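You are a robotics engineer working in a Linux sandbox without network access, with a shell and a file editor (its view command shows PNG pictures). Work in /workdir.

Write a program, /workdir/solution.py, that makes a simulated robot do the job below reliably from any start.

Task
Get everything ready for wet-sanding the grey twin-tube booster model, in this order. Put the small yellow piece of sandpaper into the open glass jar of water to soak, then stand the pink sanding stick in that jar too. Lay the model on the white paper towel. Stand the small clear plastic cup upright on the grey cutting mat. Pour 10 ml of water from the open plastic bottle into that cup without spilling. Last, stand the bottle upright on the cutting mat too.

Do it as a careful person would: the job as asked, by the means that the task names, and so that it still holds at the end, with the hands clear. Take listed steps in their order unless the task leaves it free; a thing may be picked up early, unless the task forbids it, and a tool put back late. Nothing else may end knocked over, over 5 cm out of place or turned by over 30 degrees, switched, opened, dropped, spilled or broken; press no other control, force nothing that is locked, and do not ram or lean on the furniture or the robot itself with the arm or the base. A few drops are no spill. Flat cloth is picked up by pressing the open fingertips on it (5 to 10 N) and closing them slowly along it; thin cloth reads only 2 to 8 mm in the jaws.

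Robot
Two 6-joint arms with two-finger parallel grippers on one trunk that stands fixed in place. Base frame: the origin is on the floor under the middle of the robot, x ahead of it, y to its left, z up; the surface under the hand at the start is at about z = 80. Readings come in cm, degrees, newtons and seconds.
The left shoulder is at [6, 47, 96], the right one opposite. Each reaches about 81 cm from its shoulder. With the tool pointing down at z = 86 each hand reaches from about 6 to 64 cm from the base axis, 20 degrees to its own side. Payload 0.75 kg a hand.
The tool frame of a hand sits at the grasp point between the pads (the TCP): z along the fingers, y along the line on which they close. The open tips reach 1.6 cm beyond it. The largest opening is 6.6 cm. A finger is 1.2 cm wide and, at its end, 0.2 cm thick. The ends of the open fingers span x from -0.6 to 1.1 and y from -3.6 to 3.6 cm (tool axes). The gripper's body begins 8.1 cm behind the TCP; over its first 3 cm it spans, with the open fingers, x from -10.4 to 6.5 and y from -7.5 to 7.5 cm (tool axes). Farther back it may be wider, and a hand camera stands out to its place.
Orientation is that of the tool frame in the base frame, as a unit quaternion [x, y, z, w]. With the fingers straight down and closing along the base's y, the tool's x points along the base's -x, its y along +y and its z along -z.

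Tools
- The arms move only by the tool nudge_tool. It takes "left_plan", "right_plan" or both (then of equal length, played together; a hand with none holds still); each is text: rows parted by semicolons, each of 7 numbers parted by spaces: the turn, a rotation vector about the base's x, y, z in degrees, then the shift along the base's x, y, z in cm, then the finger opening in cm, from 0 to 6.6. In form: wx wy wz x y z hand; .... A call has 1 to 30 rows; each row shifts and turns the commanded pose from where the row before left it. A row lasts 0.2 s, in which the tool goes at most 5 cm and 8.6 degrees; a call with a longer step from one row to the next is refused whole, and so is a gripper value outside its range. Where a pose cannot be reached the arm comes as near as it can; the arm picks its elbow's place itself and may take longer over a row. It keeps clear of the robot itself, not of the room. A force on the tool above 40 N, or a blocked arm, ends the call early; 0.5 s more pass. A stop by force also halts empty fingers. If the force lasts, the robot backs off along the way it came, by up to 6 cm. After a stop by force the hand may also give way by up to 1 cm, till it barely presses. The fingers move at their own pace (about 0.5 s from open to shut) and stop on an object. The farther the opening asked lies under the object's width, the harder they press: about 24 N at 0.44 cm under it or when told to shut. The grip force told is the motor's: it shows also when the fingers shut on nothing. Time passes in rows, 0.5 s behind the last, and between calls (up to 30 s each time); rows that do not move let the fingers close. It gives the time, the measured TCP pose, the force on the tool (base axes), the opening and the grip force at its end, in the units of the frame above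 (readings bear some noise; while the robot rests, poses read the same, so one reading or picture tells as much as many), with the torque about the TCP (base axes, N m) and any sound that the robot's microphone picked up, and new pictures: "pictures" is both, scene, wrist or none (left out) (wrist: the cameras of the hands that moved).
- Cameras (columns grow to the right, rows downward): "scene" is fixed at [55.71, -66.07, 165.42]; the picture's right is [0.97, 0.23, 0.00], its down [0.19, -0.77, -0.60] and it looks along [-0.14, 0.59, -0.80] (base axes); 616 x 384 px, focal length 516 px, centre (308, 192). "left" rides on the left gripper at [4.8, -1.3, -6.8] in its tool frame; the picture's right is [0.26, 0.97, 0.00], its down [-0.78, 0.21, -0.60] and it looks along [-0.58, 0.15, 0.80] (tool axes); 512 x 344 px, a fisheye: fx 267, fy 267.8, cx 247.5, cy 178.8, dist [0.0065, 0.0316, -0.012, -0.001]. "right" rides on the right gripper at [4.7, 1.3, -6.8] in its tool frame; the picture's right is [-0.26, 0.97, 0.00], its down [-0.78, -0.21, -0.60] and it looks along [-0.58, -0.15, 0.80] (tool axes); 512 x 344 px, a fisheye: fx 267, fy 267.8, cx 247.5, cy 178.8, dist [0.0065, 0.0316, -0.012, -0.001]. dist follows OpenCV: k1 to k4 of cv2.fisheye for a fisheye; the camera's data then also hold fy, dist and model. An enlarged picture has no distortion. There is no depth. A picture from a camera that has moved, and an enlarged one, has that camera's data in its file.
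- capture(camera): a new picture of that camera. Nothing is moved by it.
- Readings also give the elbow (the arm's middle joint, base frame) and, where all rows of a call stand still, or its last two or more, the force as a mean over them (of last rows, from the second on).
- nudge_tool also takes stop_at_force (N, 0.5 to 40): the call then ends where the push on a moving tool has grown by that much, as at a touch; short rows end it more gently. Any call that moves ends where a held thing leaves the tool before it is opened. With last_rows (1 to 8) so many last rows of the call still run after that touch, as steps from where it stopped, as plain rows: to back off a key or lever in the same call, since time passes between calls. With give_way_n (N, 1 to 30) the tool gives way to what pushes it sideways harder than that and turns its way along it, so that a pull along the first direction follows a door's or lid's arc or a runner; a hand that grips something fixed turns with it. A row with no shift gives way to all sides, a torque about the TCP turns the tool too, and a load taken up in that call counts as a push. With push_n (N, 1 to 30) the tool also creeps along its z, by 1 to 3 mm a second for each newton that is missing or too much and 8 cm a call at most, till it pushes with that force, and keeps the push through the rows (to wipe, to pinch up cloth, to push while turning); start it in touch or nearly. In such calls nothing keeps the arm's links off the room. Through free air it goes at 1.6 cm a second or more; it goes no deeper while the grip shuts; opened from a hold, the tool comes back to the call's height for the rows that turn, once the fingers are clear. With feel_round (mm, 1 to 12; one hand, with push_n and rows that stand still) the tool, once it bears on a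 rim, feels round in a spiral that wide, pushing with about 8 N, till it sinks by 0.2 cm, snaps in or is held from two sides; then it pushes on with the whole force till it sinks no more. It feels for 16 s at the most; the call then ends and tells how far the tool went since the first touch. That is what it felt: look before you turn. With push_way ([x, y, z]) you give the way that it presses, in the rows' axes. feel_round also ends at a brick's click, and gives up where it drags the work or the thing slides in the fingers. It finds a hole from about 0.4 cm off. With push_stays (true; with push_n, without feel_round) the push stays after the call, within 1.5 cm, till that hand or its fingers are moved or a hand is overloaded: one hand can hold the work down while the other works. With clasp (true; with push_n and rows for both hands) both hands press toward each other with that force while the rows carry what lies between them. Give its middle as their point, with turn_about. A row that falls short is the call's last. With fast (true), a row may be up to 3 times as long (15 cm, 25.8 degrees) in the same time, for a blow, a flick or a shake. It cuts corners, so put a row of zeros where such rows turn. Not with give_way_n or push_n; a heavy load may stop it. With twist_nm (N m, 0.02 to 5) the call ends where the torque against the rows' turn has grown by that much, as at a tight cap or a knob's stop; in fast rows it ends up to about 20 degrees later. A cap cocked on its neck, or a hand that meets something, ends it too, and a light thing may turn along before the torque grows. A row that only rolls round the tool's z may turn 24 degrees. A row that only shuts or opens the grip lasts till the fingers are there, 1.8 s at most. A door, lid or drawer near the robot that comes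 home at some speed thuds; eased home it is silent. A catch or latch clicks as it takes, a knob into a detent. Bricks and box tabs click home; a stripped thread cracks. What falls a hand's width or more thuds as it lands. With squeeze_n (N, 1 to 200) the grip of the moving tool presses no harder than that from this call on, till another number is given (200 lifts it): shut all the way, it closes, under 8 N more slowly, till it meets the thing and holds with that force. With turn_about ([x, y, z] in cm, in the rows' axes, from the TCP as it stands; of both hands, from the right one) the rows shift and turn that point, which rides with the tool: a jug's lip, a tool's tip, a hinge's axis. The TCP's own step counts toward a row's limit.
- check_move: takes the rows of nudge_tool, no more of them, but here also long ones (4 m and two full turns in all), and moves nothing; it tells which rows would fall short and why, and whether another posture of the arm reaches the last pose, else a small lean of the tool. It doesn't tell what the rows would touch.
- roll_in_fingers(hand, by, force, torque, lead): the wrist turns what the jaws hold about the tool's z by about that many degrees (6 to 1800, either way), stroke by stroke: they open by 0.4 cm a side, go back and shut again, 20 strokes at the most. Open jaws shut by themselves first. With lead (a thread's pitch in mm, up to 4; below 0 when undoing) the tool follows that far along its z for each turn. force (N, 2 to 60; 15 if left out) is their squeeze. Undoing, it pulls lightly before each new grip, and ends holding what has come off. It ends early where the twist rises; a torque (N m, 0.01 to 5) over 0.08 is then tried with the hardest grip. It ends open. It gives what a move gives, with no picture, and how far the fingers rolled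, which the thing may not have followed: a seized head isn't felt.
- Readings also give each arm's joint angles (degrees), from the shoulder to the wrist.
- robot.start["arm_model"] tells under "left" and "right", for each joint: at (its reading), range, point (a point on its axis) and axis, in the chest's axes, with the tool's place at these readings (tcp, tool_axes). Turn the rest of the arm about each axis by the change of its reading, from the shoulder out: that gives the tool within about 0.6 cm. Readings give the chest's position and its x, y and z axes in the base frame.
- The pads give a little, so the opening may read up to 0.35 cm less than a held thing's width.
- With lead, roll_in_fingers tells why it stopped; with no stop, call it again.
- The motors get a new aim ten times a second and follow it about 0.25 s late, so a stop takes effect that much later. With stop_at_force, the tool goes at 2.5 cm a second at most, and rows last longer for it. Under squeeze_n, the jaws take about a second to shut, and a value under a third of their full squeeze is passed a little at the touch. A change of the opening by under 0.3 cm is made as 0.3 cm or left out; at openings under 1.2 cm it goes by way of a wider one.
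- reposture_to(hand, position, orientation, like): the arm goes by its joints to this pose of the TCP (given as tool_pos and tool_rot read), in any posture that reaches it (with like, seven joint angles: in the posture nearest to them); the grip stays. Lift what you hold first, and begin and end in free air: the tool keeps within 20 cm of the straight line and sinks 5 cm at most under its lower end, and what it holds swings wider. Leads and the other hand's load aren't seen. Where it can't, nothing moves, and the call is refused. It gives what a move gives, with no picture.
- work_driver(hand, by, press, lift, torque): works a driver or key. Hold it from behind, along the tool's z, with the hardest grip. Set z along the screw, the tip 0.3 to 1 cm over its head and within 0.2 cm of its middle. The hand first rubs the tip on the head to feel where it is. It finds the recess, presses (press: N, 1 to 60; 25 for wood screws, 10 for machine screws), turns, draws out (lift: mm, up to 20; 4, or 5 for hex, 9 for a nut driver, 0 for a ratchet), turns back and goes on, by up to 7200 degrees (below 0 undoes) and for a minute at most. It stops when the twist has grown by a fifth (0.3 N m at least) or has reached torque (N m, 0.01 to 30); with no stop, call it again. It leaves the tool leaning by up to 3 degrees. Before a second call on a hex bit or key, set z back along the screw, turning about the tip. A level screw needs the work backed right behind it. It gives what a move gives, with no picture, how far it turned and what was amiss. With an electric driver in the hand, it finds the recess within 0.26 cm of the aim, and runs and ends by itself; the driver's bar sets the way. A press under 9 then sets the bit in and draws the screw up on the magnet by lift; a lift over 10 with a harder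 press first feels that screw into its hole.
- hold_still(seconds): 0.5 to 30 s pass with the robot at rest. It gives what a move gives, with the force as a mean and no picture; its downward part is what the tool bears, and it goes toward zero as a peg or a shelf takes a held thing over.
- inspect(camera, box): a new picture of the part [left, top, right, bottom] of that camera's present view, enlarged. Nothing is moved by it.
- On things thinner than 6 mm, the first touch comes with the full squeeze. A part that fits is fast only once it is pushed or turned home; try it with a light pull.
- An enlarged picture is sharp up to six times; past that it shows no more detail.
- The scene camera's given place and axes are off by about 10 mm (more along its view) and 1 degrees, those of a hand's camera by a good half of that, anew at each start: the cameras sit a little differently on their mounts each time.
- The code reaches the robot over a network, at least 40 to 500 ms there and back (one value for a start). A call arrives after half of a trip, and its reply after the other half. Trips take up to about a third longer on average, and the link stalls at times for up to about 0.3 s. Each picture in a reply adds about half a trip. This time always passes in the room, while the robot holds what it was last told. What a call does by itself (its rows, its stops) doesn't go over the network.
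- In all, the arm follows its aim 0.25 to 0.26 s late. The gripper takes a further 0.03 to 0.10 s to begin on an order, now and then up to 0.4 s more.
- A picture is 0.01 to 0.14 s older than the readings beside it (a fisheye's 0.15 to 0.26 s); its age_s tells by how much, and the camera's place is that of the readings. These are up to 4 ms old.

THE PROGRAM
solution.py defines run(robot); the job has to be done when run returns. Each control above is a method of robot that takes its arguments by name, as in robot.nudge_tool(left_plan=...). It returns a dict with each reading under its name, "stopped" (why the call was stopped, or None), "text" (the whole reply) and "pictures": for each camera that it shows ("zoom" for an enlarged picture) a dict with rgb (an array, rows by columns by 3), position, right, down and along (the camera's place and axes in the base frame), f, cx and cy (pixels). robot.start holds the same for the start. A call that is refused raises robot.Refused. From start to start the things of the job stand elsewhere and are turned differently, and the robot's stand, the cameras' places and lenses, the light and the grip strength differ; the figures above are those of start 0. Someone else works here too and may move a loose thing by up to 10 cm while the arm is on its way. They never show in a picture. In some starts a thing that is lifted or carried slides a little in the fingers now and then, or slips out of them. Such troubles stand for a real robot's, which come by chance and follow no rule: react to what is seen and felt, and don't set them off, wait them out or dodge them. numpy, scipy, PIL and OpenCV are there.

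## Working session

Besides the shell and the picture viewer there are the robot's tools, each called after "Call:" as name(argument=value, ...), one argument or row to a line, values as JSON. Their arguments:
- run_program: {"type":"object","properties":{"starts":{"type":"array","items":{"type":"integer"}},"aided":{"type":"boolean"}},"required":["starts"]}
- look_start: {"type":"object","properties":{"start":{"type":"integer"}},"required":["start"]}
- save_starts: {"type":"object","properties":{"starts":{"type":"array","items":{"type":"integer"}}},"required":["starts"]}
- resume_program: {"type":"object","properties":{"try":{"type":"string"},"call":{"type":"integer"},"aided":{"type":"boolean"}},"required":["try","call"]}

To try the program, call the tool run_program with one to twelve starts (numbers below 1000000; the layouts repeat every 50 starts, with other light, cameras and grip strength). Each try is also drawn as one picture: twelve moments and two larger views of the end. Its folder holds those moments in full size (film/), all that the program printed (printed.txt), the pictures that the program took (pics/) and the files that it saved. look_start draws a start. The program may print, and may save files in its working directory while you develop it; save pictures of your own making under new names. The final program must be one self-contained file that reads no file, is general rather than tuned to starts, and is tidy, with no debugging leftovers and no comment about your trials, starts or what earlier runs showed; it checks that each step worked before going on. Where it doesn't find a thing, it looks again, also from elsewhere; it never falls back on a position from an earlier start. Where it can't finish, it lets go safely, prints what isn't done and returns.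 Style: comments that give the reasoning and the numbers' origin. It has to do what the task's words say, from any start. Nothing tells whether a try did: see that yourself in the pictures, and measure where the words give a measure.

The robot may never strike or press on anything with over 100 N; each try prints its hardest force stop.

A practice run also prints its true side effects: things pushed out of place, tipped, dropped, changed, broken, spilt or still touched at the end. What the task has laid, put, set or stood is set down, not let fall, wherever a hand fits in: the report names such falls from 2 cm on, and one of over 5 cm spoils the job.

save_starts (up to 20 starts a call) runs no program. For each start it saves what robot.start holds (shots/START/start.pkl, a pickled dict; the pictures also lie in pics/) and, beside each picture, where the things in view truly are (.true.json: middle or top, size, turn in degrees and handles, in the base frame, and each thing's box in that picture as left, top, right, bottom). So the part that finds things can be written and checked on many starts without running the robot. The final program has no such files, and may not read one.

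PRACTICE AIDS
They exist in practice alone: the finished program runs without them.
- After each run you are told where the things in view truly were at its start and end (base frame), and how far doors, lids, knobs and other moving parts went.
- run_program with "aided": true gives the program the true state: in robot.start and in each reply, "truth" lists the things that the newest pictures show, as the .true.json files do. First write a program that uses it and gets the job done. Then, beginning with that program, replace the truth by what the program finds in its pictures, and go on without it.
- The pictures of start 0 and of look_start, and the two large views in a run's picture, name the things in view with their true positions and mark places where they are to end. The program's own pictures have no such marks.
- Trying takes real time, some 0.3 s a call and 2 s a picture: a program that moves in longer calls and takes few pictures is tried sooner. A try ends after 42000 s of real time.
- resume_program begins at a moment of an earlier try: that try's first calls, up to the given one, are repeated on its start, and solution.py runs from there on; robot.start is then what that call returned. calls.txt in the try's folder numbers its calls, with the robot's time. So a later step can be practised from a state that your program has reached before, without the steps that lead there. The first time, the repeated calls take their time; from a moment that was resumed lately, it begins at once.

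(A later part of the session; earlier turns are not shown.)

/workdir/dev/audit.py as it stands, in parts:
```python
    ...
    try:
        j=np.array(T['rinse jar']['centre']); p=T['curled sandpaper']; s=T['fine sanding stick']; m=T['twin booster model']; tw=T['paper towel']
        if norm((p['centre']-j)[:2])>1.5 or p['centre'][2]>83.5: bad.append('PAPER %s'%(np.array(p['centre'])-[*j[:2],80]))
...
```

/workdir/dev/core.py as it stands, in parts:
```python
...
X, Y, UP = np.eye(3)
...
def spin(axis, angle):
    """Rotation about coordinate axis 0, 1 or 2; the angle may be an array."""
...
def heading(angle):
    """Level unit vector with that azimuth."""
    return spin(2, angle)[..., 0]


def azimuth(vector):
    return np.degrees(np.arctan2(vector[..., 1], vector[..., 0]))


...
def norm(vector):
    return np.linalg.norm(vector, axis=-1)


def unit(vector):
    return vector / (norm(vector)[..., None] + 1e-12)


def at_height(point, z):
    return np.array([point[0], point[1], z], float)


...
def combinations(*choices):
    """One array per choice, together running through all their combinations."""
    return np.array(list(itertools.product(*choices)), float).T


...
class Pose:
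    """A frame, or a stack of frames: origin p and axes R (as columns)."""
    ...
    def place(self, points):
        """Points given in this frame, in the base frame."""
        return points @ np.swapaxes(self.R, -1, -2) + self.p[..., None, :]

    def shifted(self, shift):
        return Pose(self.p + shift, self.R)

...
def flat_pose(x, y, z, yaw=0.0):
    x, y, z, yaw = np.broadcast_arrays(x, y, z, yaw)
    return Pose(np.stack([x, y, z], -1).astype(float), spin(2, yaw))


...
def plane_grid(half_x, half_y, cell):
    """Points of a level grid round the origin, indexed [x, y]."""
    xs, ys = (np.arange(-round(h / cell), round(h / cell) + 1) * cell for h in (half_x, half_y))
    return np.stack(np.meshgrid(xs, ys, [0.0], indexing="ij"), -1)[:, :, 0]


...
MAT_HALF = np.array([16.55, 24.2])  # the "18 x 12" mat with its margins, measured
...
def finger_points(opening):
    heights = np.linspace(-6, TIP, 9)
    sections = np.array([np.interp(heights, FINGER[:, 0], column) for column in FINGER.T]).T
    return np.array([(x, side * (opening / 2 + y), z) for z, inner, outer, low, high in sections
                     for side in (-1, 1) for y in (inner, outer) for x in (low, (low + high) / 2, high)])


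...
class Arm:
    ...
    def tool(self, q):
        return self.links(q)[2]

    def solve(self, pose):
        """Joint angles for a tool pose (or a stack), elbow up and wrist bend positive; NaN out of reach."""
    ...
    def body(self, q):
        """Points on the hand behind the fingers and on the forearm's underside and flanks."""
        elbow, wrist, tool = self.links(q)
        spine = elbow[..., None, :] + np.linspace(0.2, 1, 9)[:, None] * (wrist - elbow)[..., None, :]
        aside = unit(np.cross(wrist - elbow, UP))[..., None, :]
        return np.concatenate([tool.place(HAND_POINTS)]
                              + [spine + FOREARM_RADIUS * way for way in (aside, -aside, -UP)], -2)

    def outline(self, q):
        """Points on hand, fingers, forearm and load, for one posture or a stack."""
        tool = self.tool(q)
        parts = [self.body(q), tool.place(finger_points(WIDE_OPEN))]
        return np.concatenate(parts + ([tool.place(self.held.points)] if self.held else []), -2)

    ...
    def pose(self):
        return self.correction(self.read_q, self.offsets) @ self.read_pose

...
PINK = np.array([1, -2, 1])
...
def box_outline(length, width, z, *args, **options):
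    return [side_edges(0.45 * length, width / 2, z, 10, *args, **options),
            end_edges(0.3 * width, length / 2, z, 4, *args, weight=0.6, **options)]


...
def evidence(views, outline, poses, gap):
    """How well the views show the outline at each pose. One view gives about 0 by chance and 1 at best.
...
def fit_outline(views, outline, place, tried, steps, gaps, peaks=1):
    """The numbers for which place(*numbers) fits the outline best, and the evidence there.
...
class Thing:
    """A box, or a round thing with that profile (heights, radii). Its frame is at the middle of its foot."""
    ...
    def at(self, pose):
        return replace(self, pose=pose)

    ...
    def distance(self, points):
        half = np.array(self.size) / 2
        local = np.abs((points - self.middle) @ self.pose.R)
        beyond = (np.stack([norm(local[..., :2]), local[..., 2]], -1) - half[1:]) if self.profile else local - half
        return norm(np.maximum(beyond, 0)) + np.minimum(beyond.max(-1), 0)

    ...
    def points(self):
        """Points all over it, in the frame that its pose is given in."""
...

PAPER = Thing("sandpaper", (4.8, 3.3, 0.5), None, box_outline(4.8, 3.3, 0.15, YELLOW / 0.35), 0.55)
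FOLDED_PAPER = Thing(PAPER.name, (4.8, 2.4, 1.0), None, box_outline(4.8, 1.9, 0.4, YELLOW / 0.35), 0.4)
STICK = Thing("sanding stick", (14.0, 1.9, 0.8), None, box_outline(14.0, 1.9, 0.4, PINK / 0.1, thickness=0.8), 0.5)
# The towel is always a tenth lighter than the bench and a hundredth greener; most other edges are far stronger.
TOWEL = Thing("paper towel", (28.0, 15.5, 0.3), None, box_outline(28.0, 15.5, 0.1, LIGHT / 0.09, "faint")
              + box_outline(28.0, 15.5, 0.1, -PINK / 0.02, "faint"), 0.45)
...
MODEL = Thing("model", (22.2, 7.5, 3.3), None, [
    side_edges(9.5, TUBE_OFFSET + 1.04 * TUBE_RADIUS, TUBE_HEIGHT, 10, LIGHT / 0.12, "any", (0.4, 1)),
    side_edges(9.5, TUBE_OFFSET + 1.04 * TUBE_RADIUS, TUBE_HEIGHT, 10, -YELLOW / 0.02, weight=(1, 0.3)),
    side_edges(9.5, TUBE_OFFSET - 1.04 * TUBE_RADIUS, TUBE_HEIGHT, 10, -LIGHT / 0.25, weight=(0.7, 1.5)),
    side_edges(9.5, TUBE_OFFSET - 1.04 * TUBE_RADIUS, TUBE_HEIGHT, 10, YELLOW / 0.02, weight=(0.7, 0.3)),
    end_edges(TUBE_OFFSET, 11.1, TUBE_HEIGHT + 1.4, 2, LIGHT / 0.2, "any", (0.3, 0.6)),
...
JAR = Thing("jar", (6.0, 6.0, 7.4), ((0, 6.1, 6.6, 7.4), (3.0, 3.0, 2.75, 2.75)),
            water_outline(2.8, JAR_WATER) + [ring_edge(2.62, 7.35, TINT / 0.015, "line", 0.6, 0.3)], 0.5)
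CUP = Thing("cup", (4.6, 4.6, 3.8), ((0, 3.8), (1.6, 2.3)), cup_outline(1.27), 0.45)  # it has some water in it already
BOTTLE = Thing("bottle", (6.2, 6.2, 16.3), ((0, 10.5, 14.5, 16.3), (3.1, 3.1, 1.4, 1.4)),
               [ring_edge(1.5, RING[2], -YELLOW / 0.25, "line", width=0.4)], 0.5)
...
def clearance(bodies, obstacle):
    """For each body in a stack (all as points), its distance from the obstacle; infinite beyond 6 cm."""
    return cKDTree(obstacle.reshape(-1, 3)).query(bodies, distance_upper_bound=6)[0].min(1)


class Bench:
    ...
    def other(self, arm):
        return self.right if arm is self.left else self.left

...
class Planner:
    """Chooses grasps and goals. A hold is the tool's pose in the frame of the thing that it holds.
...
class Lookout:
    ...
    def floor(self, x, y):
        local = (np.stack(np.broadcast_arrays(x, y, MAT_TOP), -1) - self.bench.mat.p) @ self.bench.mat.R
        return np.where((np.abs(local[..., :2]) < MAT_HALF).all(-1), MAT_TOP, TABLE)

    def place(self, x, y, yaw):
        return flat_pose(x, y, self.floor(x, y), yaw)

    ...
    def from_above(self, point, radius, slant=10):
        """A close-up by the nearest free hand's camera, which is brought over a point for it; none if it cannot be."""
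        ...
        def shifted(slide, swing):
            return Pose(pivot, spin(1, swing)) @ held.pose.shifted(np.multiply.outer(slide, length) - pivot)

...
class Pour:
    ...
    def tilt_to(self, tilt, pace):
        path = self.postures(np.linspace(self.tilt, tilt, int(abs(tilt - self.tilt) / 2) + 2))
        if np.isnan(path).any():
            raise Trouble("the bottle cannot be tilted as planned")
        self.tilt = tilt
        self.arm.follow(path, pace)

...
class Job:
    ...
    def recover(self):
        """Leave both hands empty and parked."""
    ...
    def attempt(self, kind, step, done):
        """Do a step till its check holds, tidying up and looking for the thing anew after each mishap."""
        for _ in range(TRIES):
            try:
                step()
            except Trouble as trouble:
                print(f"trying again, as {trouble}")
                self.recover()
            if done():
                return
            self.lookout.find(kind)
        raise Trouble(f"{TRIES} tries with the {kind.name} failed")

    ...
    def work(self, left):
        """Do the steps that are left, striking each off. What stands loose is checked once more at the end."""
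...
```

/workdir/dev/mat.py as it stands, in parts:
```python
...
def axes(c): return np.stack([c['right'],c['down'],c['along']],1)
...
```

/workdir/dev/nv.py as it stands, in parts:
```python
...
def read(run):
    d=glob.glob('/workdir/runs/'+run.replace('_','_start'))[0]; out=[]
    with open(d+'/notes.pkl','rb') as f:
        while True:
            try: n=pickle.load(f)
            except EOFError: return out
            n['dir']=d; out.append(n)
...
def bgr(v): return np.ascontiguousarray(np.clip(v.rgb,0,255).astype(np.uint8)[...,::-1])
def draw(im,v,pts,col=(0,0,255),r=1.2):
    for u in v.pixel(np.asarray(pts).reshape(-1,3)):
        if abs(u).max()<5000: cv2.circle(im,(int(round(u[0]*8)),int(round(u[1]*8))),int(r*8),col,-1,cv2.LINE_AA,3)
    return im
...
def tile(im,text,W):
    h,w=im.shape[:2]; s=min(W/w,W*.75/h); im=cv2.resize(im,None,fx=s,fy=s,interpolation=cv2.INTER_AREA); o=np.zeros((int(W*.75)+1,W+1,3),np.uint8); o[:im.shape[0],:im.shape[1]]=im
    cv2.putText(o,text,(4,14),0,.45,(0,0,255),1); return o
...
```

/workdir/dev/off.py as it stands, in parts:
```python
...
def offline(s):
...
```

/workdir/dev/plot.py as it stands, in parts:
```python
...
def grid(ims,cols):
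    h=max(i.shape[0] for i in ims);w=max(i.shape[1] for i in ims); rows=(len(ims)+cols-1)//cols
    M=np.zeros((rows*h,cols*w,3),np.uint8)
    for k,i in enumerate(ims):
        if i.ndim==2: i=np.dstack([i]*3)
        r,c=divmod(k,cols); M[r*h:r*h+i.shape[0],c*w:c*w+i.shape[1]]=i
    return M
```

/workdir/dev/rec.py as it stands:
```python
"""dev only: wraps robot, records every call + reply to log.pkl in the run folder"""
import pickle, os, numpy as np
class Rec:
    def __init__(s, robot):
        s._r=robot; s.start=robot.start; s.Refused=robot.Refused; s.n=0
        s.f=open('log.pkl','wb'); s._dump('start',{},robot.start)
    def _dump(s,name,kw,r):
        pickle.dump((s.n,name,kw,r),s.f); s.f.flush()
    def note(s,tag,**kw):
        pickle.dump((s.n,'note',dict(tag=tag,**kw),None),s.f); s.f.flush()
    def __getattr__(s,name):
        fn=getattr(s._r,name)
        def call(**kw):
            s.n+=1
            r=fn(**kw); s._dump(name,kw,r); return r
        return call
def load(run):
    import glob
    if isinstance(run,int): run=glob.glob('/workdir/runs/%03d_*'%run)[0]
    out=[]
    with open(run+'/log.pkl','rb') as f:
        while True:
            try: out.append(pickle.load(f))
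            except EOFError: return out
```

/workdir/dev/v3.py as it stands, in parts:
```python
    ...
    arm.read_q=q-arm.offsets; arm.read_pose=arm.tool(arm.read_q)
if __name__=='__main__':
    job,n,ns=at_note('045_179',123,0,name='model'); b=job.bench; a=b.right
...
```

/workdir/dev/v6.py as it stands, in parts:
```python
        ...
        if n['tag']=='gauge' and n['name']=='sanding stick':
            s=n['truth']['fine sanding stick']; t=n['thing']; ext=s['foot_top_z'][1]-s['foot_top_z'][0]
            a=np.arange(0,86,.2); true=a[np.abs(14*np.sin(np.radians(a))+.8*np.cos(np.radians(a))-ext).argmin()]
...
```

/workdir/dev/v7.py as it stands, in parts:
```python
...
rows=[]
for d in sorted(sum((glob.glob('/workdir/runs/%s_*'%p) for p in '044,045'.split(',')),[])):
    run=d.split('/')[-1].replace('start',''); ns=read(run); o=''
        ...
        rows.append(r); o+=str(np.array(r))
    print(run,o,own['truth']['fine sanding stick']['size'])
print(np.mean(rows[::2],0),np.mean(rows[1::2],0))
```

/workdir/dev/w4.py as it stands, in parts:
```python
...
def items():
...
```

```bash
cd /workdir/dev; cat > mc.py <<'E'
"""whole Job offline on mixed layouts: real planner, routes and viewpoints; perfect eyes with a little noise"""
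from off import *
import core, sys, time, itertools, traceback
LAY=[offline(s) for s in range(35)]
MIN={frozenset(k):v for k,v in {('sandpaper','sanding stick'):2,('sandpaper','jar'):1.1,('sandpaper','cup'):3,('sandpaper','bottle'):3,('jar','paper towel'):1,('cup','mat'):1.5}.items()}
def free(T,name,mat,least=2.3):
    t=T[name]
    if t.points[:,0].min()<19.8: return False
    for n,o in list(T.items())+[('mat',Thing('mat',(*(2*MAT_HALF),.2),pose=mat))]:
        if n!=name and o.distance(t.points).min()<min(least,MIN.get(frozenset((n,name)),9)): return False
    return True
def layout(seed):
    rng=np.random.default_rng(seed)
    if seed<35: b=offline(seed); b.things[TOWEL.name]=b.towel; return b,rng
    b=offline(int(rng.integers(35))); T=b.things; T[TOWEL.name]=b.towel
    for _ in range(10000):
        for k in (STICK,JAR,CUP,BOTTLE):
            o=LAY[rng.integers(35)]
            if k.name not in o.things: o=LAY[0]
            p=o.things[k.name].pose.p-o.mat.p+b.mat.p+[*rng.normal(0,1.5,2),0]
            T[k.name]=k.at(flat_pose(p[0],p[1],80,rng.uniform(0,360) if k is STICK else 0))
        if all(free(T,k.name,b.mat) for k in (STICK,JAR,CUP,BOTTLE)): return b,rng
class Noisy(Fake):
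    def reply(s):
        keep=dict(s.cmd)
        for k in s.arms:
            P=Pose(s.cmd[k].p+s.miss[k],s.cmd[k].R)
            if np.isfinite(s.arms[k].solve(P)).all(): s.cmd[k]=P
        r=super().reply(); s.cmd=keep; return r
    def nudge_tool(s,**kw):
        for k in s.arms:
            if k+'_plan' in kw and any(abs(float(v))>1e-3 for row in kw[k+'_plan'].split(';') for v in row.split()[:6]): s.miss[k]=s.rng.normal(0,.08,3)
        s.trace=[]; r=super().nudge_tool(**kw); s.watch(s.trace); return r
class Eyes(Lookout):
    def jitter(s,kind):
        t=s.things[kind.name]; s.things[kind.name]=t.at(t.pose.shifted([*s.rng.normal(0,.1,2),0]))
    def views(s,*a): return []
    def glance(s,point,kind=None,arm=None):
        if kind and kind.name==s.victim and arm:
            s.victim=None; t=s.things[kind.name]
            for _ in range(200):
                p=t.pose.p+heading(s.rng.uniform(0,360))*s.rng.uniform(4,10); s.things[kind.name]=t.at(Pose(at_height(p,s.floor(*p[:2])),t.pose.R))
                if free(s.things,kind.name,s.bench.mat.shifted(100*X) if kind is MODEL else s.bench.mat,1.5): s.say('(moved %s to %s)'%(kind.name,p[:2].round())); break
            else: s.things[kind.name]=t
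        if kind: s.jitter(kind)
        return True
    def gauge(s,arm): pass
    def find(s,kind): s.from_above(s.things[kind.name].middle,17)
    def paper_in_jar(s):
        if not s.from_above(s.things[JAR.name].middle,7,0): s.say('NO VIEW of paper')
        p=s.things[PAPER.name]
        return (plane_grid(1,2,.2).reshape(-1,3)@spin(2,s.rng.uniform(0,180)).T,True) if s.things[JAR.name].distance(p.middle)<2 else (None,False)
    def stick_in_jar(s):
        t=s.things[STICK.name]; j=s.things[JAR.name]
        if abs(t.pose.R[2,0])<.5: return None
        if not s.from_above(j.pose.p+7*UP,11,15): s.say('NO VIEW of stick')
        toward=azimuth(t.pose.R[:,0]*np.sign(t.pose.R[2,0]))+s.rng.normal(0,20); axes=spin(2,toward)@spin(1,90+33); toward=azimuth(-axes[:,0])
        foot=j.pose.p-2.1*heading(toward)+.65*UP
        return STICK.at(Pose(foot-axes@[7,0,.4],axes))
class Dry(Pour):
    def run(s):
        s.tilt_to(50,.5); s.tilt_to(92,.5); s.poured=10; s.tilt_to(0,.8)
def one(seed,disturb=.3):
    b,rng=layout(seed); said=[]; core.print=lambda *a:said.append(' '.join(map(str,a)))
    r=b.robot; r.__class__=Noisy; r.rng=rng; r.miss=dict(left=np.zeros(3),right=np.zeros(3))
    b.scene=None; b.close_ups=lambda *a:[1]
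    j=Job.__new__(Job); j.bench=b; j.things=b.things; j.lookout=Eyes(b); j.planner=Planner(b); j.pour=Dry(j.lookout,j.planner); j.grasps=j.origin=None; j.cup_spot=np.zeros(3)
    j.holds=lambda arm:True; e=j.lookout; e.rng=rng; e.say=said.append
    e.victim=rng.choice([k.name for k in (PAPER,STICK,JAR,MODEL,CUP,BOTTLE)]) if rng.random()<disturb and seed>=35 else None
    near={}; state=dict(kind=None)
    def watch(trace):
        for side in {k for k,_ in trace}:
            a=getattr(b,side); P=[p for k,p in trace if k==side]; q=a.solve(Pose(np.array([p.p for p in P]),np.array([p.R for p in P])))
            pts=np.concatenate([a.body(q),a.tool(q).place(finger_points(a.opening or 3))]+([a.tool(q).place(a.held.points)] if a.held else []),1)
            for n,t in b.things.items():
                if n in (state['kind'],TOWEL.name) or (n==JAR.name and state['kind'] in (PAPER.name,STICK.name)) or (n==CUP.name and state['kind']==BOTTLE.name): continue
                near[n+'/'+str(state['kind'])[-5:]]=min(near.get(n+'/'+str(state['kind'])[-5:],9),t.distance(pts).min())
            near['arm']=min(near.get('arm',9),clearance(a.outline(q),b.other(a).outline(b.other(a).q)).min())
    r.watch=watch
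    att=j.attempt
    def attempt(kind,*a): state['kind']=kind.name; att(kind,*a)
    j.attempt=attempt
    sd=j.set_down; count=[]
    def set_down(arm,*a): count.append(arm.held.name[0]+arm.side[0]); sd(arm,*a)
    j.set_down=set_down
    start={k[:5]:t.pose.p[:2].round(1).tolist() for k,t in b.things.items() if k in (JAR.name,CUP.name,BOTTLE.name,STICK.name)}
    left=list('psmcb'); t0=time.process_time(); res='ok'
    try: j.work(left); j.recover()
    except Trouble as t: res='FAIL %s %s'%(left,t)
    except Exception as x: res='CRASH '+traceback.format_exc()[-600:]
    said=[x for x in said if not x.startswith('done')]
    tight={k:round(float(v),1) for k,v in near.items() if v<0.1}
    print(seed,res,'%.0fs'%(time.process_time()-t0),b.mat.p[:2].round(),' '.join(count),tight or '',' | '.join(x.replace('trying again, as','!')[:60] for x in said),start if res!='ok' else '',flush=True)
    return j
if __name__=='__main__':
    for s in eval(sys.argv[1]): one(s)
E
export OMP_NUM_THREADS=1 OPENBLAS_NUM_THREADS=1; (timeout 500 python3 mc.py "[13,2,8,12]" > a.txt 2>&1 & timeout 500 python3 mc.py "range(100,105)" > b.txt 2>&1; wait); cat a.txt b.txt
```

```text
13 ok 7s [ 72. -20.] mr cr bl   
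2 ok 12s [ 67. -15.] mr cr br   
8 FAIL ['b'] 4 tries with the bottle failed 67s [ 67. -15.] mr cr  ! the right arm has no free way | ! the right arm has no free way | ! the right arm has no free way | ! the right arm has no free way {'sandi': [30.0, 8.1], 'jar': [44.8, -13.3], 'cup': [35.9, -1.0], 'bottl': [45.1, 12.8]}
12 ok 11s [ 67. -15.] mr cr bl   
100 ok 10s [ 72. -20.] mr cr br   
101 ok 14s [ 67. -15.] mr cl bl  (moved jar to [ 45. -10.]) 
102 ok 14s [ 67. -15.] mr cl bl   
103 ok 16s [ 67. -15.] mr cl bl  (moved sanding stick to [ 25. -25.]) 
104 ok 12s [ 67. -15.] mr cr bl   
```

```bash
cd /workdir/dev; export OMP_NUM_THREADS=1 OPENBLAS_NUM_THREADS=1; mkdir -p mc0; cp core.py mc.py off.py aid.py rec.py mc0/; (cd mc0; nohup python3 mc.py "range(105,225)" > out.txt 2>&1 &) ; python3 nv.py 044_101,044_102,044_104,044_105,044_108,044_113,044_117,044_119,045_179,045_151,045_155,045_156,045_159 "tag=='stick'" 5 380
```

```text
27
```

View /workdir/dev/m.png

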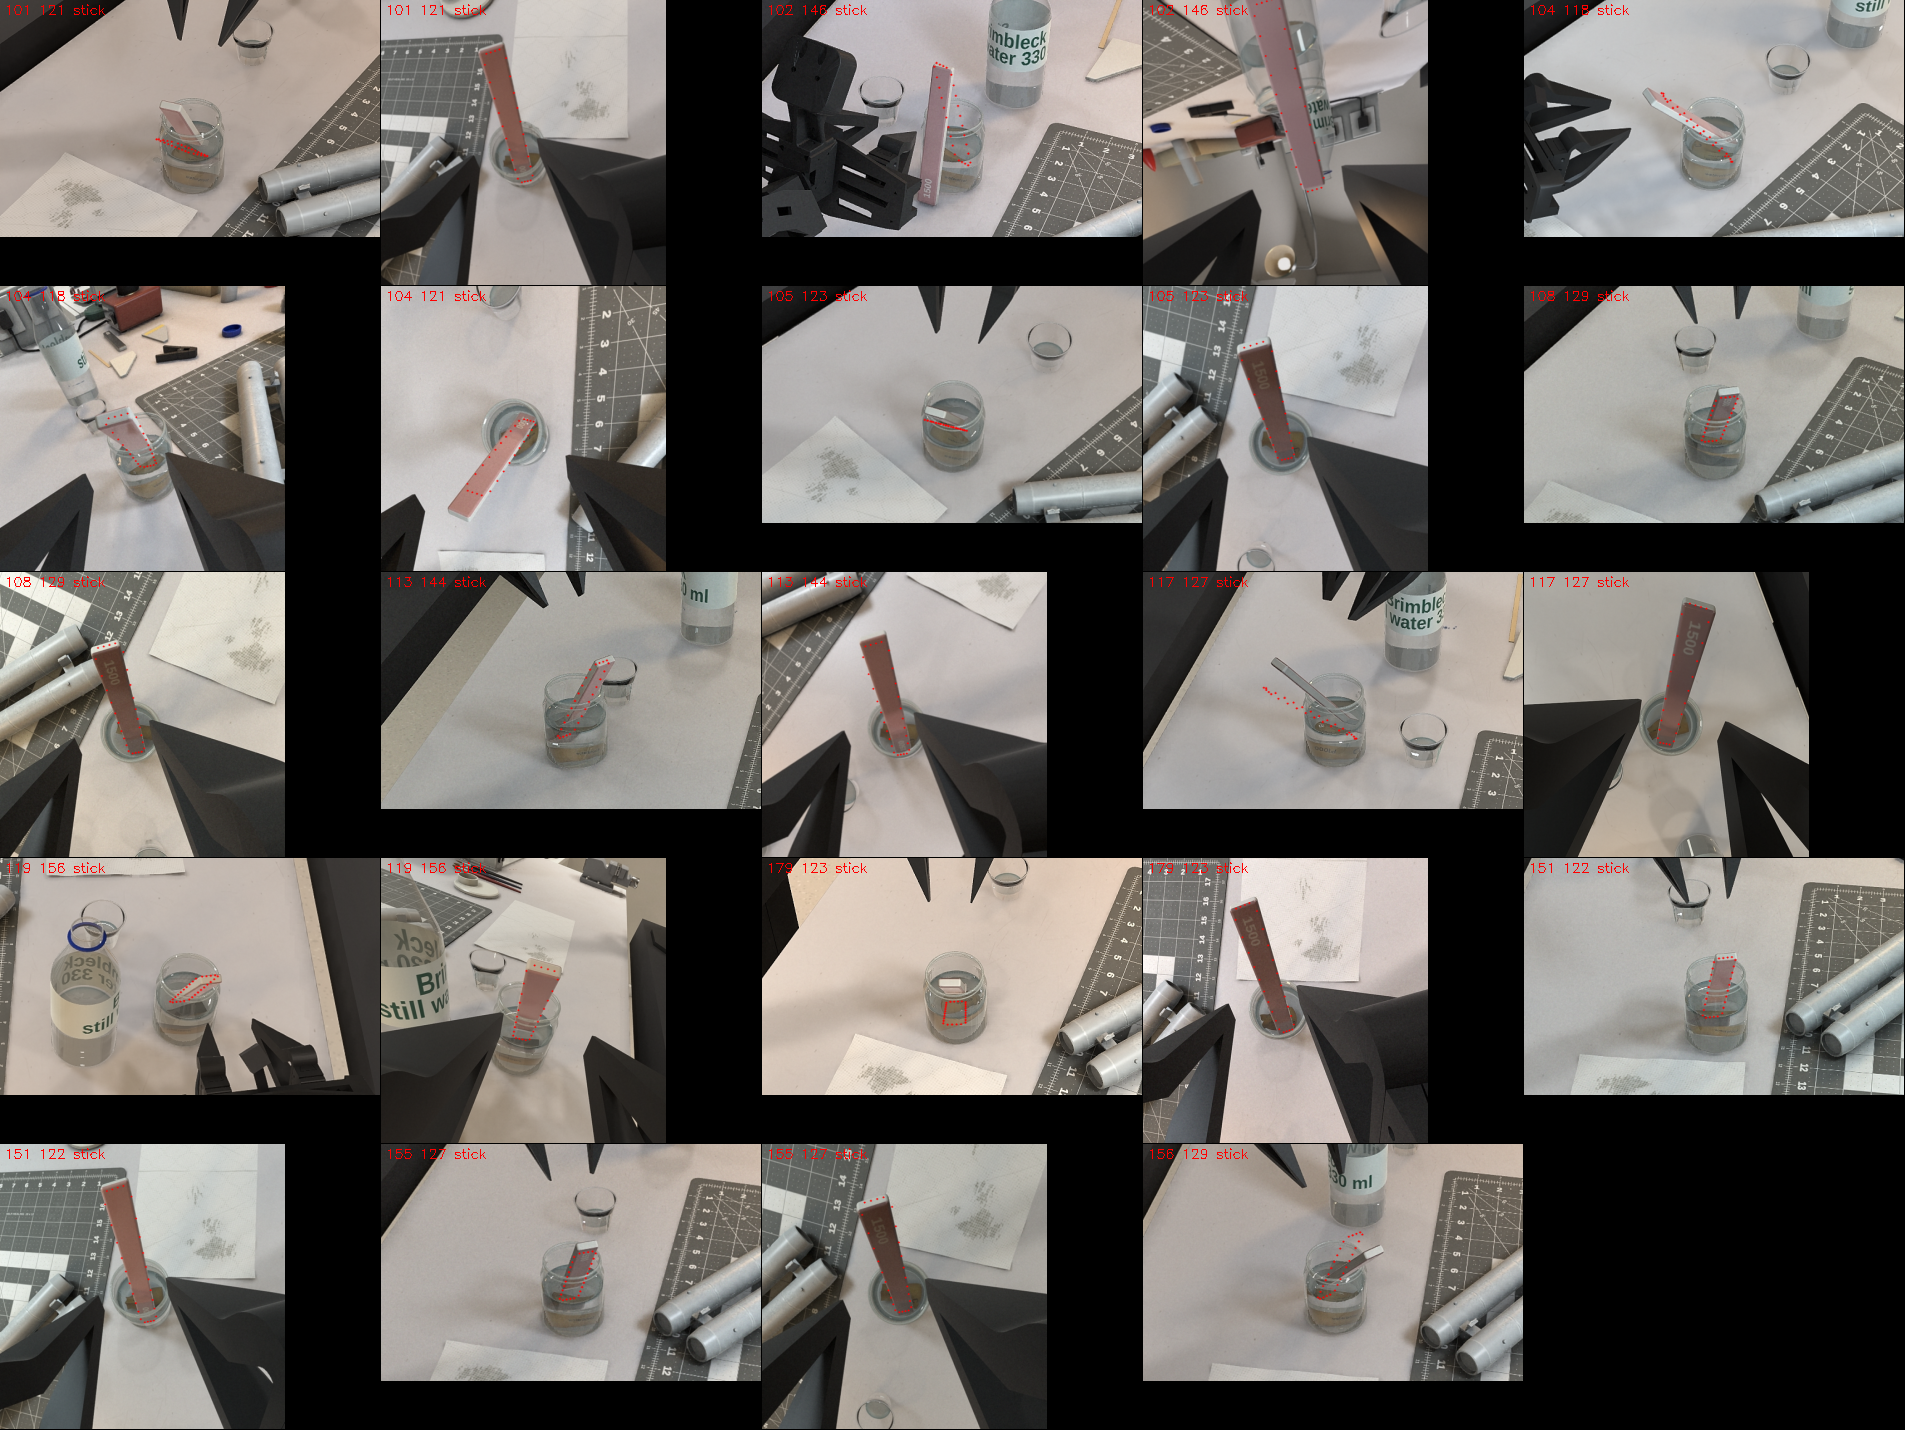

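```bash
cd /workdir/dev; export OMP_NUM_THREADS=1 OPENBLAS_NUM_THREADS=1; cat > v8.py <<'E'
from nv import *
def leaning_stick(jar,toward,lean,inside):
    axes=spin(2,toward)@spin(1,90+np.clip(lean,12,42))
    rim=jar.pose.p+2.35*heading(toward)+JAR.height*UP
    x=np.clip(inside,6,8.8)-7
    return Pose(rim+axes[...,0]*x[...,None]-axes[...,2]*STICK.height,axes)
ims=[]
W=float(sys.argv[1])
OUT=box_outline(14.0,W,0.4,PINK/0.1,thickness=0.8)
for d in sorted(sum((glob.glob('/workdir/runs/%s_*'%p) for p in '044,045'.split(',')),[])):
    run=d.split('/')[-1].replace('start',''); ns=read(run)
    for i,n in enumerate(ns):
        if n['tag']=='stick':
            jar=[m for m in ns[:i] if m['tag']=='over'][-1]['jar']; vs=views(n)
            place=partial(leaning_stick,jar)
            tried=combinations(range(0,360,6),range(20,41,5),(7,8)).T
            b,sure=fit_outline(vs,OUT,place,tried,(9,5,1),(.4,.25,.12),2)
            t=STICK.at(place(*b)); T=ns[-1]['truth']; s=T['fine sanding stick']; j=np.array(T['rinse jar']['centre']); c=np.array(s['centre'])-[*j[:2],0]
            each=[evidence([v],OUT,place(*b[:,None]),.12)[0] for v in vs]
            sl=[np.degrees(np.arccos(-unit(jar.pose.p+7*UP-v.pose.p)[2])) for v in vs]
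            m=t.middle-at_height(jar.pose.p,0); old=n['moved'][0].middle-at_height(jar.pose.p,0)
            print(run,b.round(1),'sure %.2f'%sure,np.round(each,2),np.round(sl),'err new %.1f old %.1f'%(norm(m-c),norm(old-c)),'true az %.0f'%azimuth(c),c,s['foot_top_z'])
            for v in vs: ims.append(tile(draw(bgr(v),v,t.pose.place(np.vstack([e.points for e in OUT]))),run,380))
cv2.imwrite('m.png',grid(ims[:25],5))
E
python3 v8.py 1.7; cat mc0/out.txt | grep -v "^[0-9]* ok [0-9]*s \[[^]]*\] m. c. b.  *$"
```

```text
044_101 [284.3  15.7   6.5] sure 0.72 [0.06 0.71] [49. 20.] err new 0.7 old 1.9 true az -74 [ 0.5 -1.7 87.4] [81.3, 93.4]
044_102 [256.6  20.4   7.7] sure 0.53 [0.07 0.53] [53. 78.] err new 1.4 old 3.3 true az -101 [-0.6 -3.1 86.9] [80.0, 93.9]
044_104 [249.7  40.    6. ] sure 0.54 [0.35 0.41] [42. 53.] err new 0.4 old 1.8 true az -110 [-0.8 -2.2 88.2] [82.6, 93.8]
044_104 [249.8  39.6   6.4] sure 0.78 [0.78] [15.] err new 0.1 old 1.8 true az -110 [-0.8 -2.2 88.2] [82.6, 93.8]
044_105 [299.4  34.    7.6] sure 0.68 [0.01 0.68] [37.  4.] err new 0.2 old 1.0 true az -59 [ 0.9 -1.5 87.4] [81.3, 93.5]
044_108 [308.5  30.    7.7] sure 0.76 [0.36 0.67] [50.  6.] err new 0.2 old 0.6 true az -48 [ 1.  -1.1 87.1] [80.9, 93.3]
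044_113 [317.2  31.3   7.5] sure 0.65 [0.4  0.52] [57. 11.] err new 0.2 old 0.5 true az -40 [ 1.2 -1.  87.2] [81.0, 93.3]
044_117 [233.3  36.1   7. ] sure 0.72 [0.04 0.72] [51.  6.] err new 0.2 old 2.2 true az -127 [-1.2 -1.6 87.8] [81.9, 93.7]
044_119 [98.3 37.6  6. ] sure 0.61 [0.05 0.6 ] [40. 55.] err new 1.7 old 0.4 true az 101 [-0.3  1.5 87.1] [80.9, 93.3]
044_127 [71.8 39.5  6.5] sure 0.95 [0.61 0.73] [53. 11.] err new 0.3 old 2.0 true az 76 [ 0.6  2.4 88.3] [82.6, 93.9]
044_129 [287.4  28.7   7.6] sure 0.72 [0.19 0.69] [46. 12.] err new 0.2 old 0.8 true az -75 [ 0.4 -1.5 87.1] [80.9, 93.3]
044_132 [120.7  31.2   7.9] sure 0.93 [0.65 0.67] [56. 10.] err new 0.2 old 0.3 true az 122 [-0.8  1.3 87. ] [80.8, 93.2]
044_133 [270.8  17.6   7.1] sure 0.72 [0.08 0.72] [57. 23.] err new 0.6 old 0.4 true az -90 [ 0.  -1.5 87.1] [80.9, 93.3]
045_151 [287.4  29.3   7.7] sure 0.76 [0.38 0.66] [53. 21.] err new 0.1 old 0.3 true az -75 [ 0.4 -1.5 87. ] [80.9, 93.2]
045_155 [297.8  21.1   6.5] sure 0.67 [0.06 0.66] [51.  4.] err new 0.7 old 0.9 true az -63 [ 0.8 -1.6 87.4] [81.4, 93.5]
045_156 [311.4  34.1   6.5] sure 0.76 [0.04 0.76] [46. 13.] err new 0.2 old 1.7 true az -47 [ 1.5 -1.6 87.9] [82.1, 93.7]
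045_159 [134.   32.3   7.9] sure 0.86 [0.52 0.69] [33.  3.] err new 0.3 old 0.6 true az 135 [-1.1  1.1 87.1] [81.0, 93.3]
045_161 [296.5  20.3   6.4] sure 0.65 [0.08 0.64] [47.  4.] err new 1.3 old 0.4 true az -58 [ 0.8 -1.3 87. ] [80.8, 93.2]
045_163 [320.2  35.3   6.4] sure 0.75 [0.01 0.75] [42. 14.] err new 0.1 old 1.7 true az -38 [ 1.8 -1.4 88.1] [82.4, 93.8]
045_164 [320.8  24.5   7. ] sure 0.72 [0.02 0.72] [46. 17.] err new 0.5 old 1.9 true az -38 [ 1.3 -1.  87.2] [81.1, 93.3]
045_172 [301.5  19.    7.2] sure 0.73 [0.01 0.73] [53. 22.] err new 0.5 old 1.3 true az -58 [ 0.8 -1.3 87. ] [80.9, 93.2]
045_174 [307.4  28.6   7.7] sure 0.74 [0.13 0.73] [41. 13.] err new 0.5 old 0.9 true az -54 [ 1.  -1.4 87.4] [81.3, 93.4]
045_179 [291.   35.4   7. ] sure 0.74 [0.08 0.74] [40. 11.] err new 0.2 old 2.5 true az -70 [ 0.7 -1.9 87.8] [81.9, 93.7]
045_180 [249.7  36.4   6.2] sure 0.45 [0.   0.45] [47. 54.] err new 1.4 old 0.5 true az -112 [-0.6 -1.5 87.2] [81.1, 93.4]
045_181 [298.5  30.8   7.8] sure 0.69 [0.16 0.67] [36.  4.] err new 0.1 old 0.4 true az -62 [ 0.7 -1.3 87. ] [80.8, 93.2]
106 ok 14s [ 67. -15.] mr cr bl  (moved sandpaper to [ 25. -17.]) 
```

```bash
cd /workdir/dev; export OMP_NUM_THREADS=1 OPENBLAS_NUM_THREADS=1; python3 - <<'E'
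s=open('v8.py').read()
s=s.replace("def leaning_stick(jar,toward,lean,inside):\n","def leaning_stick(jar,toward,lean):\n    lean=np.clip(lean,29,42); inside=4.05/np.sin(np.radians(lean))\n")
s=s.replace("range(20,41,5),(7,8))","range(30,43,4))").replace("(9,5,1)","(9,4)")
open('v8.py','w').write(s)
E
python3 v8.py 1.7 | cut -c1-80;  cat mc0/out.txt | wc -l
```

```text
044_101 [287.4  32.8] sure 0.68 [0.33 0.59] [49. 20.] err new 0.2 old 1.9 true a
044_102 [257.2  34.4] sure 0.49 [0.01 0.49] [53. 78.] err new 1.4 old 3.3 true a
044_104 [249.6  40.1] sure 0.47 [0.36 0.3 ] [42. 53.] err new 0.2 old 1.8 true a
044_104 [249.8  39.6] sure 0.78 [0.78] [15.] err new 0.1 old 1.8 true az -110 [-
044_105 [299.4  32.8] sure 0.67 [0.01 0.67] [37.  4.] err new 0.2 old 1.0 true a
044_108 [308.4  31. ] sure 0.69 [0.23 0.65] [50.  6.] err new 0.3 old 0.6 true a
044_113 [316.6  32.2] sure 0.60 [0.37 0.48] [57. 11.] err new 0.2 old 0.5 true a
044_117 [233.3  35.6] sure 0.71 [0.05 0.71] [51.  6.] err new 0.1 old 2.2 true a
044_119 [98.  32.7] sure 0.43 [0.21 0.37] [40. 55.] err new 0.2 old 0.4 true az 
044_127 [71.2 38.7] sure 0.94 [0.59 0.73] [53. 11.] err new 0.3 old 2.0 true az 
044_129 [292.2  39.7] sure 0.43 [0.33 0.28] [46. 12.] err new 1.4 old 0.8 true a
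044_132 [120.7  30.6] sure 0.92 [0.64 0.67] [56. 10.] err new 0.2 old 0.3 true a
044_133 [270.6  31.5] sure 0.69 [0.37 0.59] [57. 23.] err new 0.2 old 0.4 true a
045_151 [287.4  31.6] sure 0.66 [0.26 0.6 ] [53. 21.] err new 0.1 old 0.3 true a
045_155 [299.3  31.3] sure 0.67 [0.27 0.62] [51.  4.] err new 0.5 old 0.9 true a
045_156 [312.   37.4] sure 0.64 [0.05 0.64] [46. 13.] err new 0.1 old 1.7 true a
045_159 [134.   31.3] sure 0.83 [0.48 0.67] [33.  3.] err new 0.2 old 0.6 true a
045_161 [299.5  36.4] sure 0.45 [0.12 0.44] [47.  4.] err new 1.0 old 0.4 true a
045_163 [320.2  38.1] sure 0.62 [0.   0.62] [42. 14.] err new 0.1 old 1.7 true a
045_164 [320.3  33. ] sure 0.60 [0.19 0.56] [46. 17.] err new 0.2 old 1.9 true a
045_172 [302.   31.2] sure 0.62 [0.13 0.61] [53. 22.] err new 0.1 old 1.3 true a
045_174 [308.  31.] sure 0.65 [0.03 0.65] [41. 13.] err new 0.6 old 0.9 true az 
045_179 [291.   35.3] sure 0.74 [0.08 0.74] [40. 11.] err new 0.2 old 2.5 true a
045_180 [249.  33.] sure 0.30 [0.04 0.3 ] [47. 54.] err new 0.2 old 0.5 true az 
045_181 [298.5  31.3] sure 0.69 [0.16 0.67] [36.  4.] err new 0.1 old 0.4 true a
4
```

```bash
cd /workdir/dev; export OMP_NUM_THREADS=1 OPENBLAS_NUM_THREADS=1; python3 - <<'E'
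s=open('v8.py').read()
s=s.replace("def leaning_stick(jar,toward,lean):\n","def leaning_stick(jar,toward,lean,aside):\n")
s=s.replace("rim=jar.pose.p+","rim=jar.pose.p+np.clip(aside,-.8,.8)[...,None]*heading(toward+90)+")
s=s.replace("range(30,43,4))","range(30,43,4),(0,))").replace("(9,4)","(9,4,1)")
open('v8.py','w').write(s)
E
python3 v8.py 1.7 | cut -c1-80;  cat mc0/out.txt; top -bn1 | head -12
```

```text
044_101 [288.6  32.8  -0.1] sure 0.69 [0.34 0.6 ] [49. 20.] err new 0.2 old 1.9 
044_102 [259.1  34.4  -0.1] sure 0.53 [0.01 0.53] [53. 78.] err new 1.4 old 3.3 
044_104 [247.6  39.8   0.2] sure 0.50 [0.35 0.36] [42. 53.] err new 0.2 old 1.8 
044_104 [248.5  39.6   0.1] sure 0.81 [0.81] [15.] err new 0.1 old 1.8 true az -
044_105 [300.   32.8  -0.1] sure 0.67 [0.   0.67] [37.  4.] err new 0.2 old 1.0 
044_108 [309.7  31.   -0.1] sure 0.71 [0.24 0.67] [50.  6.] err new 0.3 old 0.6 
044_113 [320.2  32.2  -0.2] sure 0.70 [0.32 0.62] [57. 11.] err new 0.3 old 0.5 
044_117 [231.3  35.6   0.2] sure 0.75 [0.02 0.75] [51.  6.] err new 0.2 old 2.2 
044_119 [98.  32.7  0. ] sure 0.43 [0.21 0.37] [40. 55.] err new 0.2 old 0.4 tru
044_127 [71.2 38.7  0. ] sure 0.94 [0.59 0.73] [53. 11.] err new 0.3 old 2.0 tru
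044_129 [292.8  39.7  -0.1] sure 0.45 [0.36 0.27] [46. 12.] err new 1.4 old 0.8 
044_132 [120.1  30.6   0.1] sure 0.96 [0.65 0.7 ] [56. 10.] err new 0.2 old 0.3 
044_133 [270.6  31.5   0. ] sure 0.69 [0.37 0.58] [57. 23.] err new 0.2 old 0.4 
045_151 [287.4  31.6   0. ] sure 0.66 [0.26 0.6 ] [53. 21.] err new 0.1 old 0.3 
045_155 [301.4  31.3  -0.2] sure 0.72 [0.28 0.66] [51.  4.] err new 0.5 old 0.9 
045_156 [312.   37.4   0. ] sure 0.64 [0.05 0.64] [46. 13.] err new 0.1 old 1.7 
045_159 [134.   31.3   0. ] sure 0.83 [0.48 0.67] [33.  3.] err new 0.2 old 0.6 
045_161 [303.6  35.9  -0.1] sure 0.46 [0.3  0.35] [47.  4.] err new 0.9 old 0.4 
045_163 [322.2  38.1  -0.2] sure 0.68 [0.   0.68] [42. 14.] err new 0.2 old 1.7 
045_164 [321.6  32.7  -0.1] sure 0.60 [0.18 0.58] [46. 17.] err new 0.1 old 1.9 
045_172 [302.   31.2   0. ] sure 0.62 [0.13 0.61] [53. 22.] err new 0.1 old 1.3 
045_174 [308.  31.   0.] sure 0.65 [0.03 0.65] [41. 13.] err new 0.6 old 0.9 tru
045_179 [291.   35.3   0. ] sure 0.74 [0.08 0.74] [40. 11.] err new 0.2 old 2.5 
045_180 [250.4  33.   -0.1] sure 0.31 [0.08 0.3 ] [47. 54.] err new 0.2 old 0.5 
045_181 [299.1  31.3  -0.1] sure 0.70 [0.17 0.68] [36.  4.] err new 0.1 old 0.4 
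105 ok 14s [ 67. -15.] mr cl bl   
106 ok 14s [ 67. -15.] mr cr bl  (moved sandpaper to [ 25. -17.]) 
107 ok 14s [ 67. -15.] mr cr bl   
108 ok 16s [ 67. -15.] mr cl bl  (moved jar to [ 35. -12.]) 
109 ok 15s [ 67. -15.] mr cl bl   
top - 02:07:46 up  8:39,  0 users,  load average: 1.06, 0.36, 0.16
Tasks: 81 total, 2 running, 79 sleep, 0 d-sleep, 0 stopped, 0 zombie
%Cpu(s): 50.0 us,  0.0 sy,  0.0 ni, 47.5 id,  0.0 wa,  0.0 hi,  0.0 si,  2.5 st 
MiB Mem :   3984.7 total,   2968.6 free,    837.7 used,    414.9 buff/cache     
MiB Swap:      0.0 total,      0.0 free,      0.0 used.   3147.1 avail Mem 

  PID USER      PR  NI    VIRT    RES    SHR S  %CPU  %MEM     TIME+ COMMAND
 5058 agent     20   0  877648 489456  53960 R  98.8  12.0   1:27.03 python3.13
    1 root      10 -10   65420  13432   9976 S   0.0   0.3   1:42.95 process_a+
    2 root      20   0       0      0      0 S   0.0   0.0   0:00.00 kthreadd
    3 root      20   0       0      0      0 S   0.0   0.0   0:00.00 pool_work+
    4 root       0 -20       0      0      0 I   0.0   0.0   0:00.00 kworker/R+
```

```bash
cd /workdir/dev; export OMP_NUM_THREADS=1 OPENBLAS_NUM_THREADS=1; python3 - <<'E'
s=open('v8.py').read()
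s=s.replace("def leaning_stick(jar,toward,lean,aside):\n    lean=np.clip(lean,29,42); inside=4.05/","def leaning_stick(jar,toward,lean,span):\n    lean=np.clip(lean,24,42); inside=np.clip(span,3.3,4.2)/")
s=s.replace("rim=jar.pose.p+np.clip(aside,-.8,.8)[...,None]*heading(toward+90)+","rim=jar.pose.p+")
s=s.replace("range(30,43,4),(0,))","range(30,43,4),(3.5,4))").replace("(9,4,1)","(9,4,.5)")
open('v8.py','w').write(s)
E
python3 v8.py 1.7 | cut -c1-80; sleep 400; cat mc0/out.txt | grep -v "^[0-9]* ok [0-9]*s \[[^]]*\] m. c. b.  *\((moved[^)]*)\)* *$"; wc -l mc0/out.txt
```

```text
044_101 [287.4  32.3   3.9] sure 0.69 [0.35 0.6 ] [49. 20.] err new 0.1 old 1.9 
044_102 [257.2  36.4   4.2] sure 0.49 [0.   0.49] [53. 78.] err new 1.4 old 3.3 
044_104 [250.3  39.8   3.5] sure 0.54 [0.36 0.39] [42. 53.] err new 0.4 old 1.8 
044_104 [249.8  39.6   4. ] sure 0.78 [0.78] [15.] err new 0.1 old 1.8 true az -
044_105 [299.4  33.8   4.2] sure 0.68 [0.01 0.68] [37.  4.] err new 0.2 old 1.0 
044_108 [308.5  30.    3.9] sure 0.76 [0.36 0.67] [50.  6.] err new 0.2 old 0.6 
044_113 [316.7  31.4   3.9] sure 0.66 [0.4  0.52] [57. 11.] err new 0.2 old 0.5 
044_117 [233.3  35.8   4.1] sure 0.72 [0.03 0.72] [51.  6.] err new 0.2 old 2.2 
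044_119 [98.3 37.6  3.6] sure 0.61 [0.05 0.61] [40. 55.] err new 1.7 old 0.4 tru
044_127 [71.8 39.8  4.2] sure 0.95 [0.61 0.73] [53. 11.] err new 0.3 old 2.0 tru
044_129 [287.5  29.1   3.7] sure 0.72 [0.21 0.68] [46. 12.] err new 0.2 old 0.8 
044_132 [120.6  31.3   4.1] sure 0.93 [0.65 0.67] [56. 10.] err new 0.2 old 0.3 
044_133 [270.   30.8   3.9] sure 0.72 [0.4  0.59] [57. 23.] err new 0.2 old 0.4 
045_151 [287.4  29.2   3.8] sure 0.76 [0.37 0.66] [53. 21.] err new 0.1 old 0.3 
045_155 [299.3  30.7   3.9] sure 0.69 [0.34 0.61] [51.  4.] err new 0.4 old 0.9 
045_156 [311.4  33.9   3.6] sure 0.76 [0.05 0.76] [46. 13.] err new 0.2 old 1.7 
045_159 [134.   32.2   4.2] sure 0.86 [0.52 0.69] [33.  3.] err new 0.2 old 0.6 
045_161 [299.4  30.7   4. ] sure 0.67 [0.28 0.6 ] [47.  4.] err new 0.1 old 0.4 
045_163 [320.2  34.9   3.7] sure 0.75 [0.   0.75] [42. 14.] err new 0.1 old 1.7 
045_164 [320.8  27.5   3.3] sure 0.62 [0.03 0.62] [46. 17.] err new 0.4 old 1.9 
045_172 [301.4  29.6   3.8] sure 0.67 [0.29 0.61] [53. 22.] err new 0.1 old 1.3 
045_174 [308.   28.8   3.7] sure 0.74 [0.12 0.73] [41. 13.] err new 0.5 old 0.9 
045_179 [290.9  35.2   4. ] sure 0.74 [0.08 0.74] [40. 11.] err new 0.2 old 2.5 
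045_180 [249.7  36.1   3.7] sure 0.45 [0.   0.45] [47. 54.] err new 1.3 old 0.5 
045_181 [298.5  31.    4. ] sure 0.69 [0.16 0.67] [36.  4.] err new 0.1 old 0.4 
127 FAIL ['p', 's', 'm', 'c', 'b'] 4 tries with the sandpaper failed 9s [ 67. -15.]   (moved sandpaper to [35. -9.]) | ! no hand can get at the sandpaper | ! no hand can get at the sandpaper | ! no hand can get at the sandpaper | ! no hand can get at the sandpaper {'sandi': [26.6, 6.4], 'jar': [39.8, -12.3], 'cup': [40.3, 1.8], 'bottl': [47.3, 17.1]}
135 FAIL ['m', 'c', 'b'] 4 tries with the model failed 10s [ 67. -15.] mr mr mr mr mr mr mr mr {'sanding stick/model': -0.1} (moved model to [54. -5.]) | ! the right arm has no free way | ! the right arm has no free way | ! the right arm has no free way | ! the right arm has no free way {'sandi': [31.9, 6.3], 'jar': [44.3, -16.6], 'cup': [46.3, 7.6], 'bottl': [40.9, 21.0]}
141 ok 10s [ 72. -20.] mr cr br {'sanding stick/ottle': -0.0}  
39 mc0/out.txt
```

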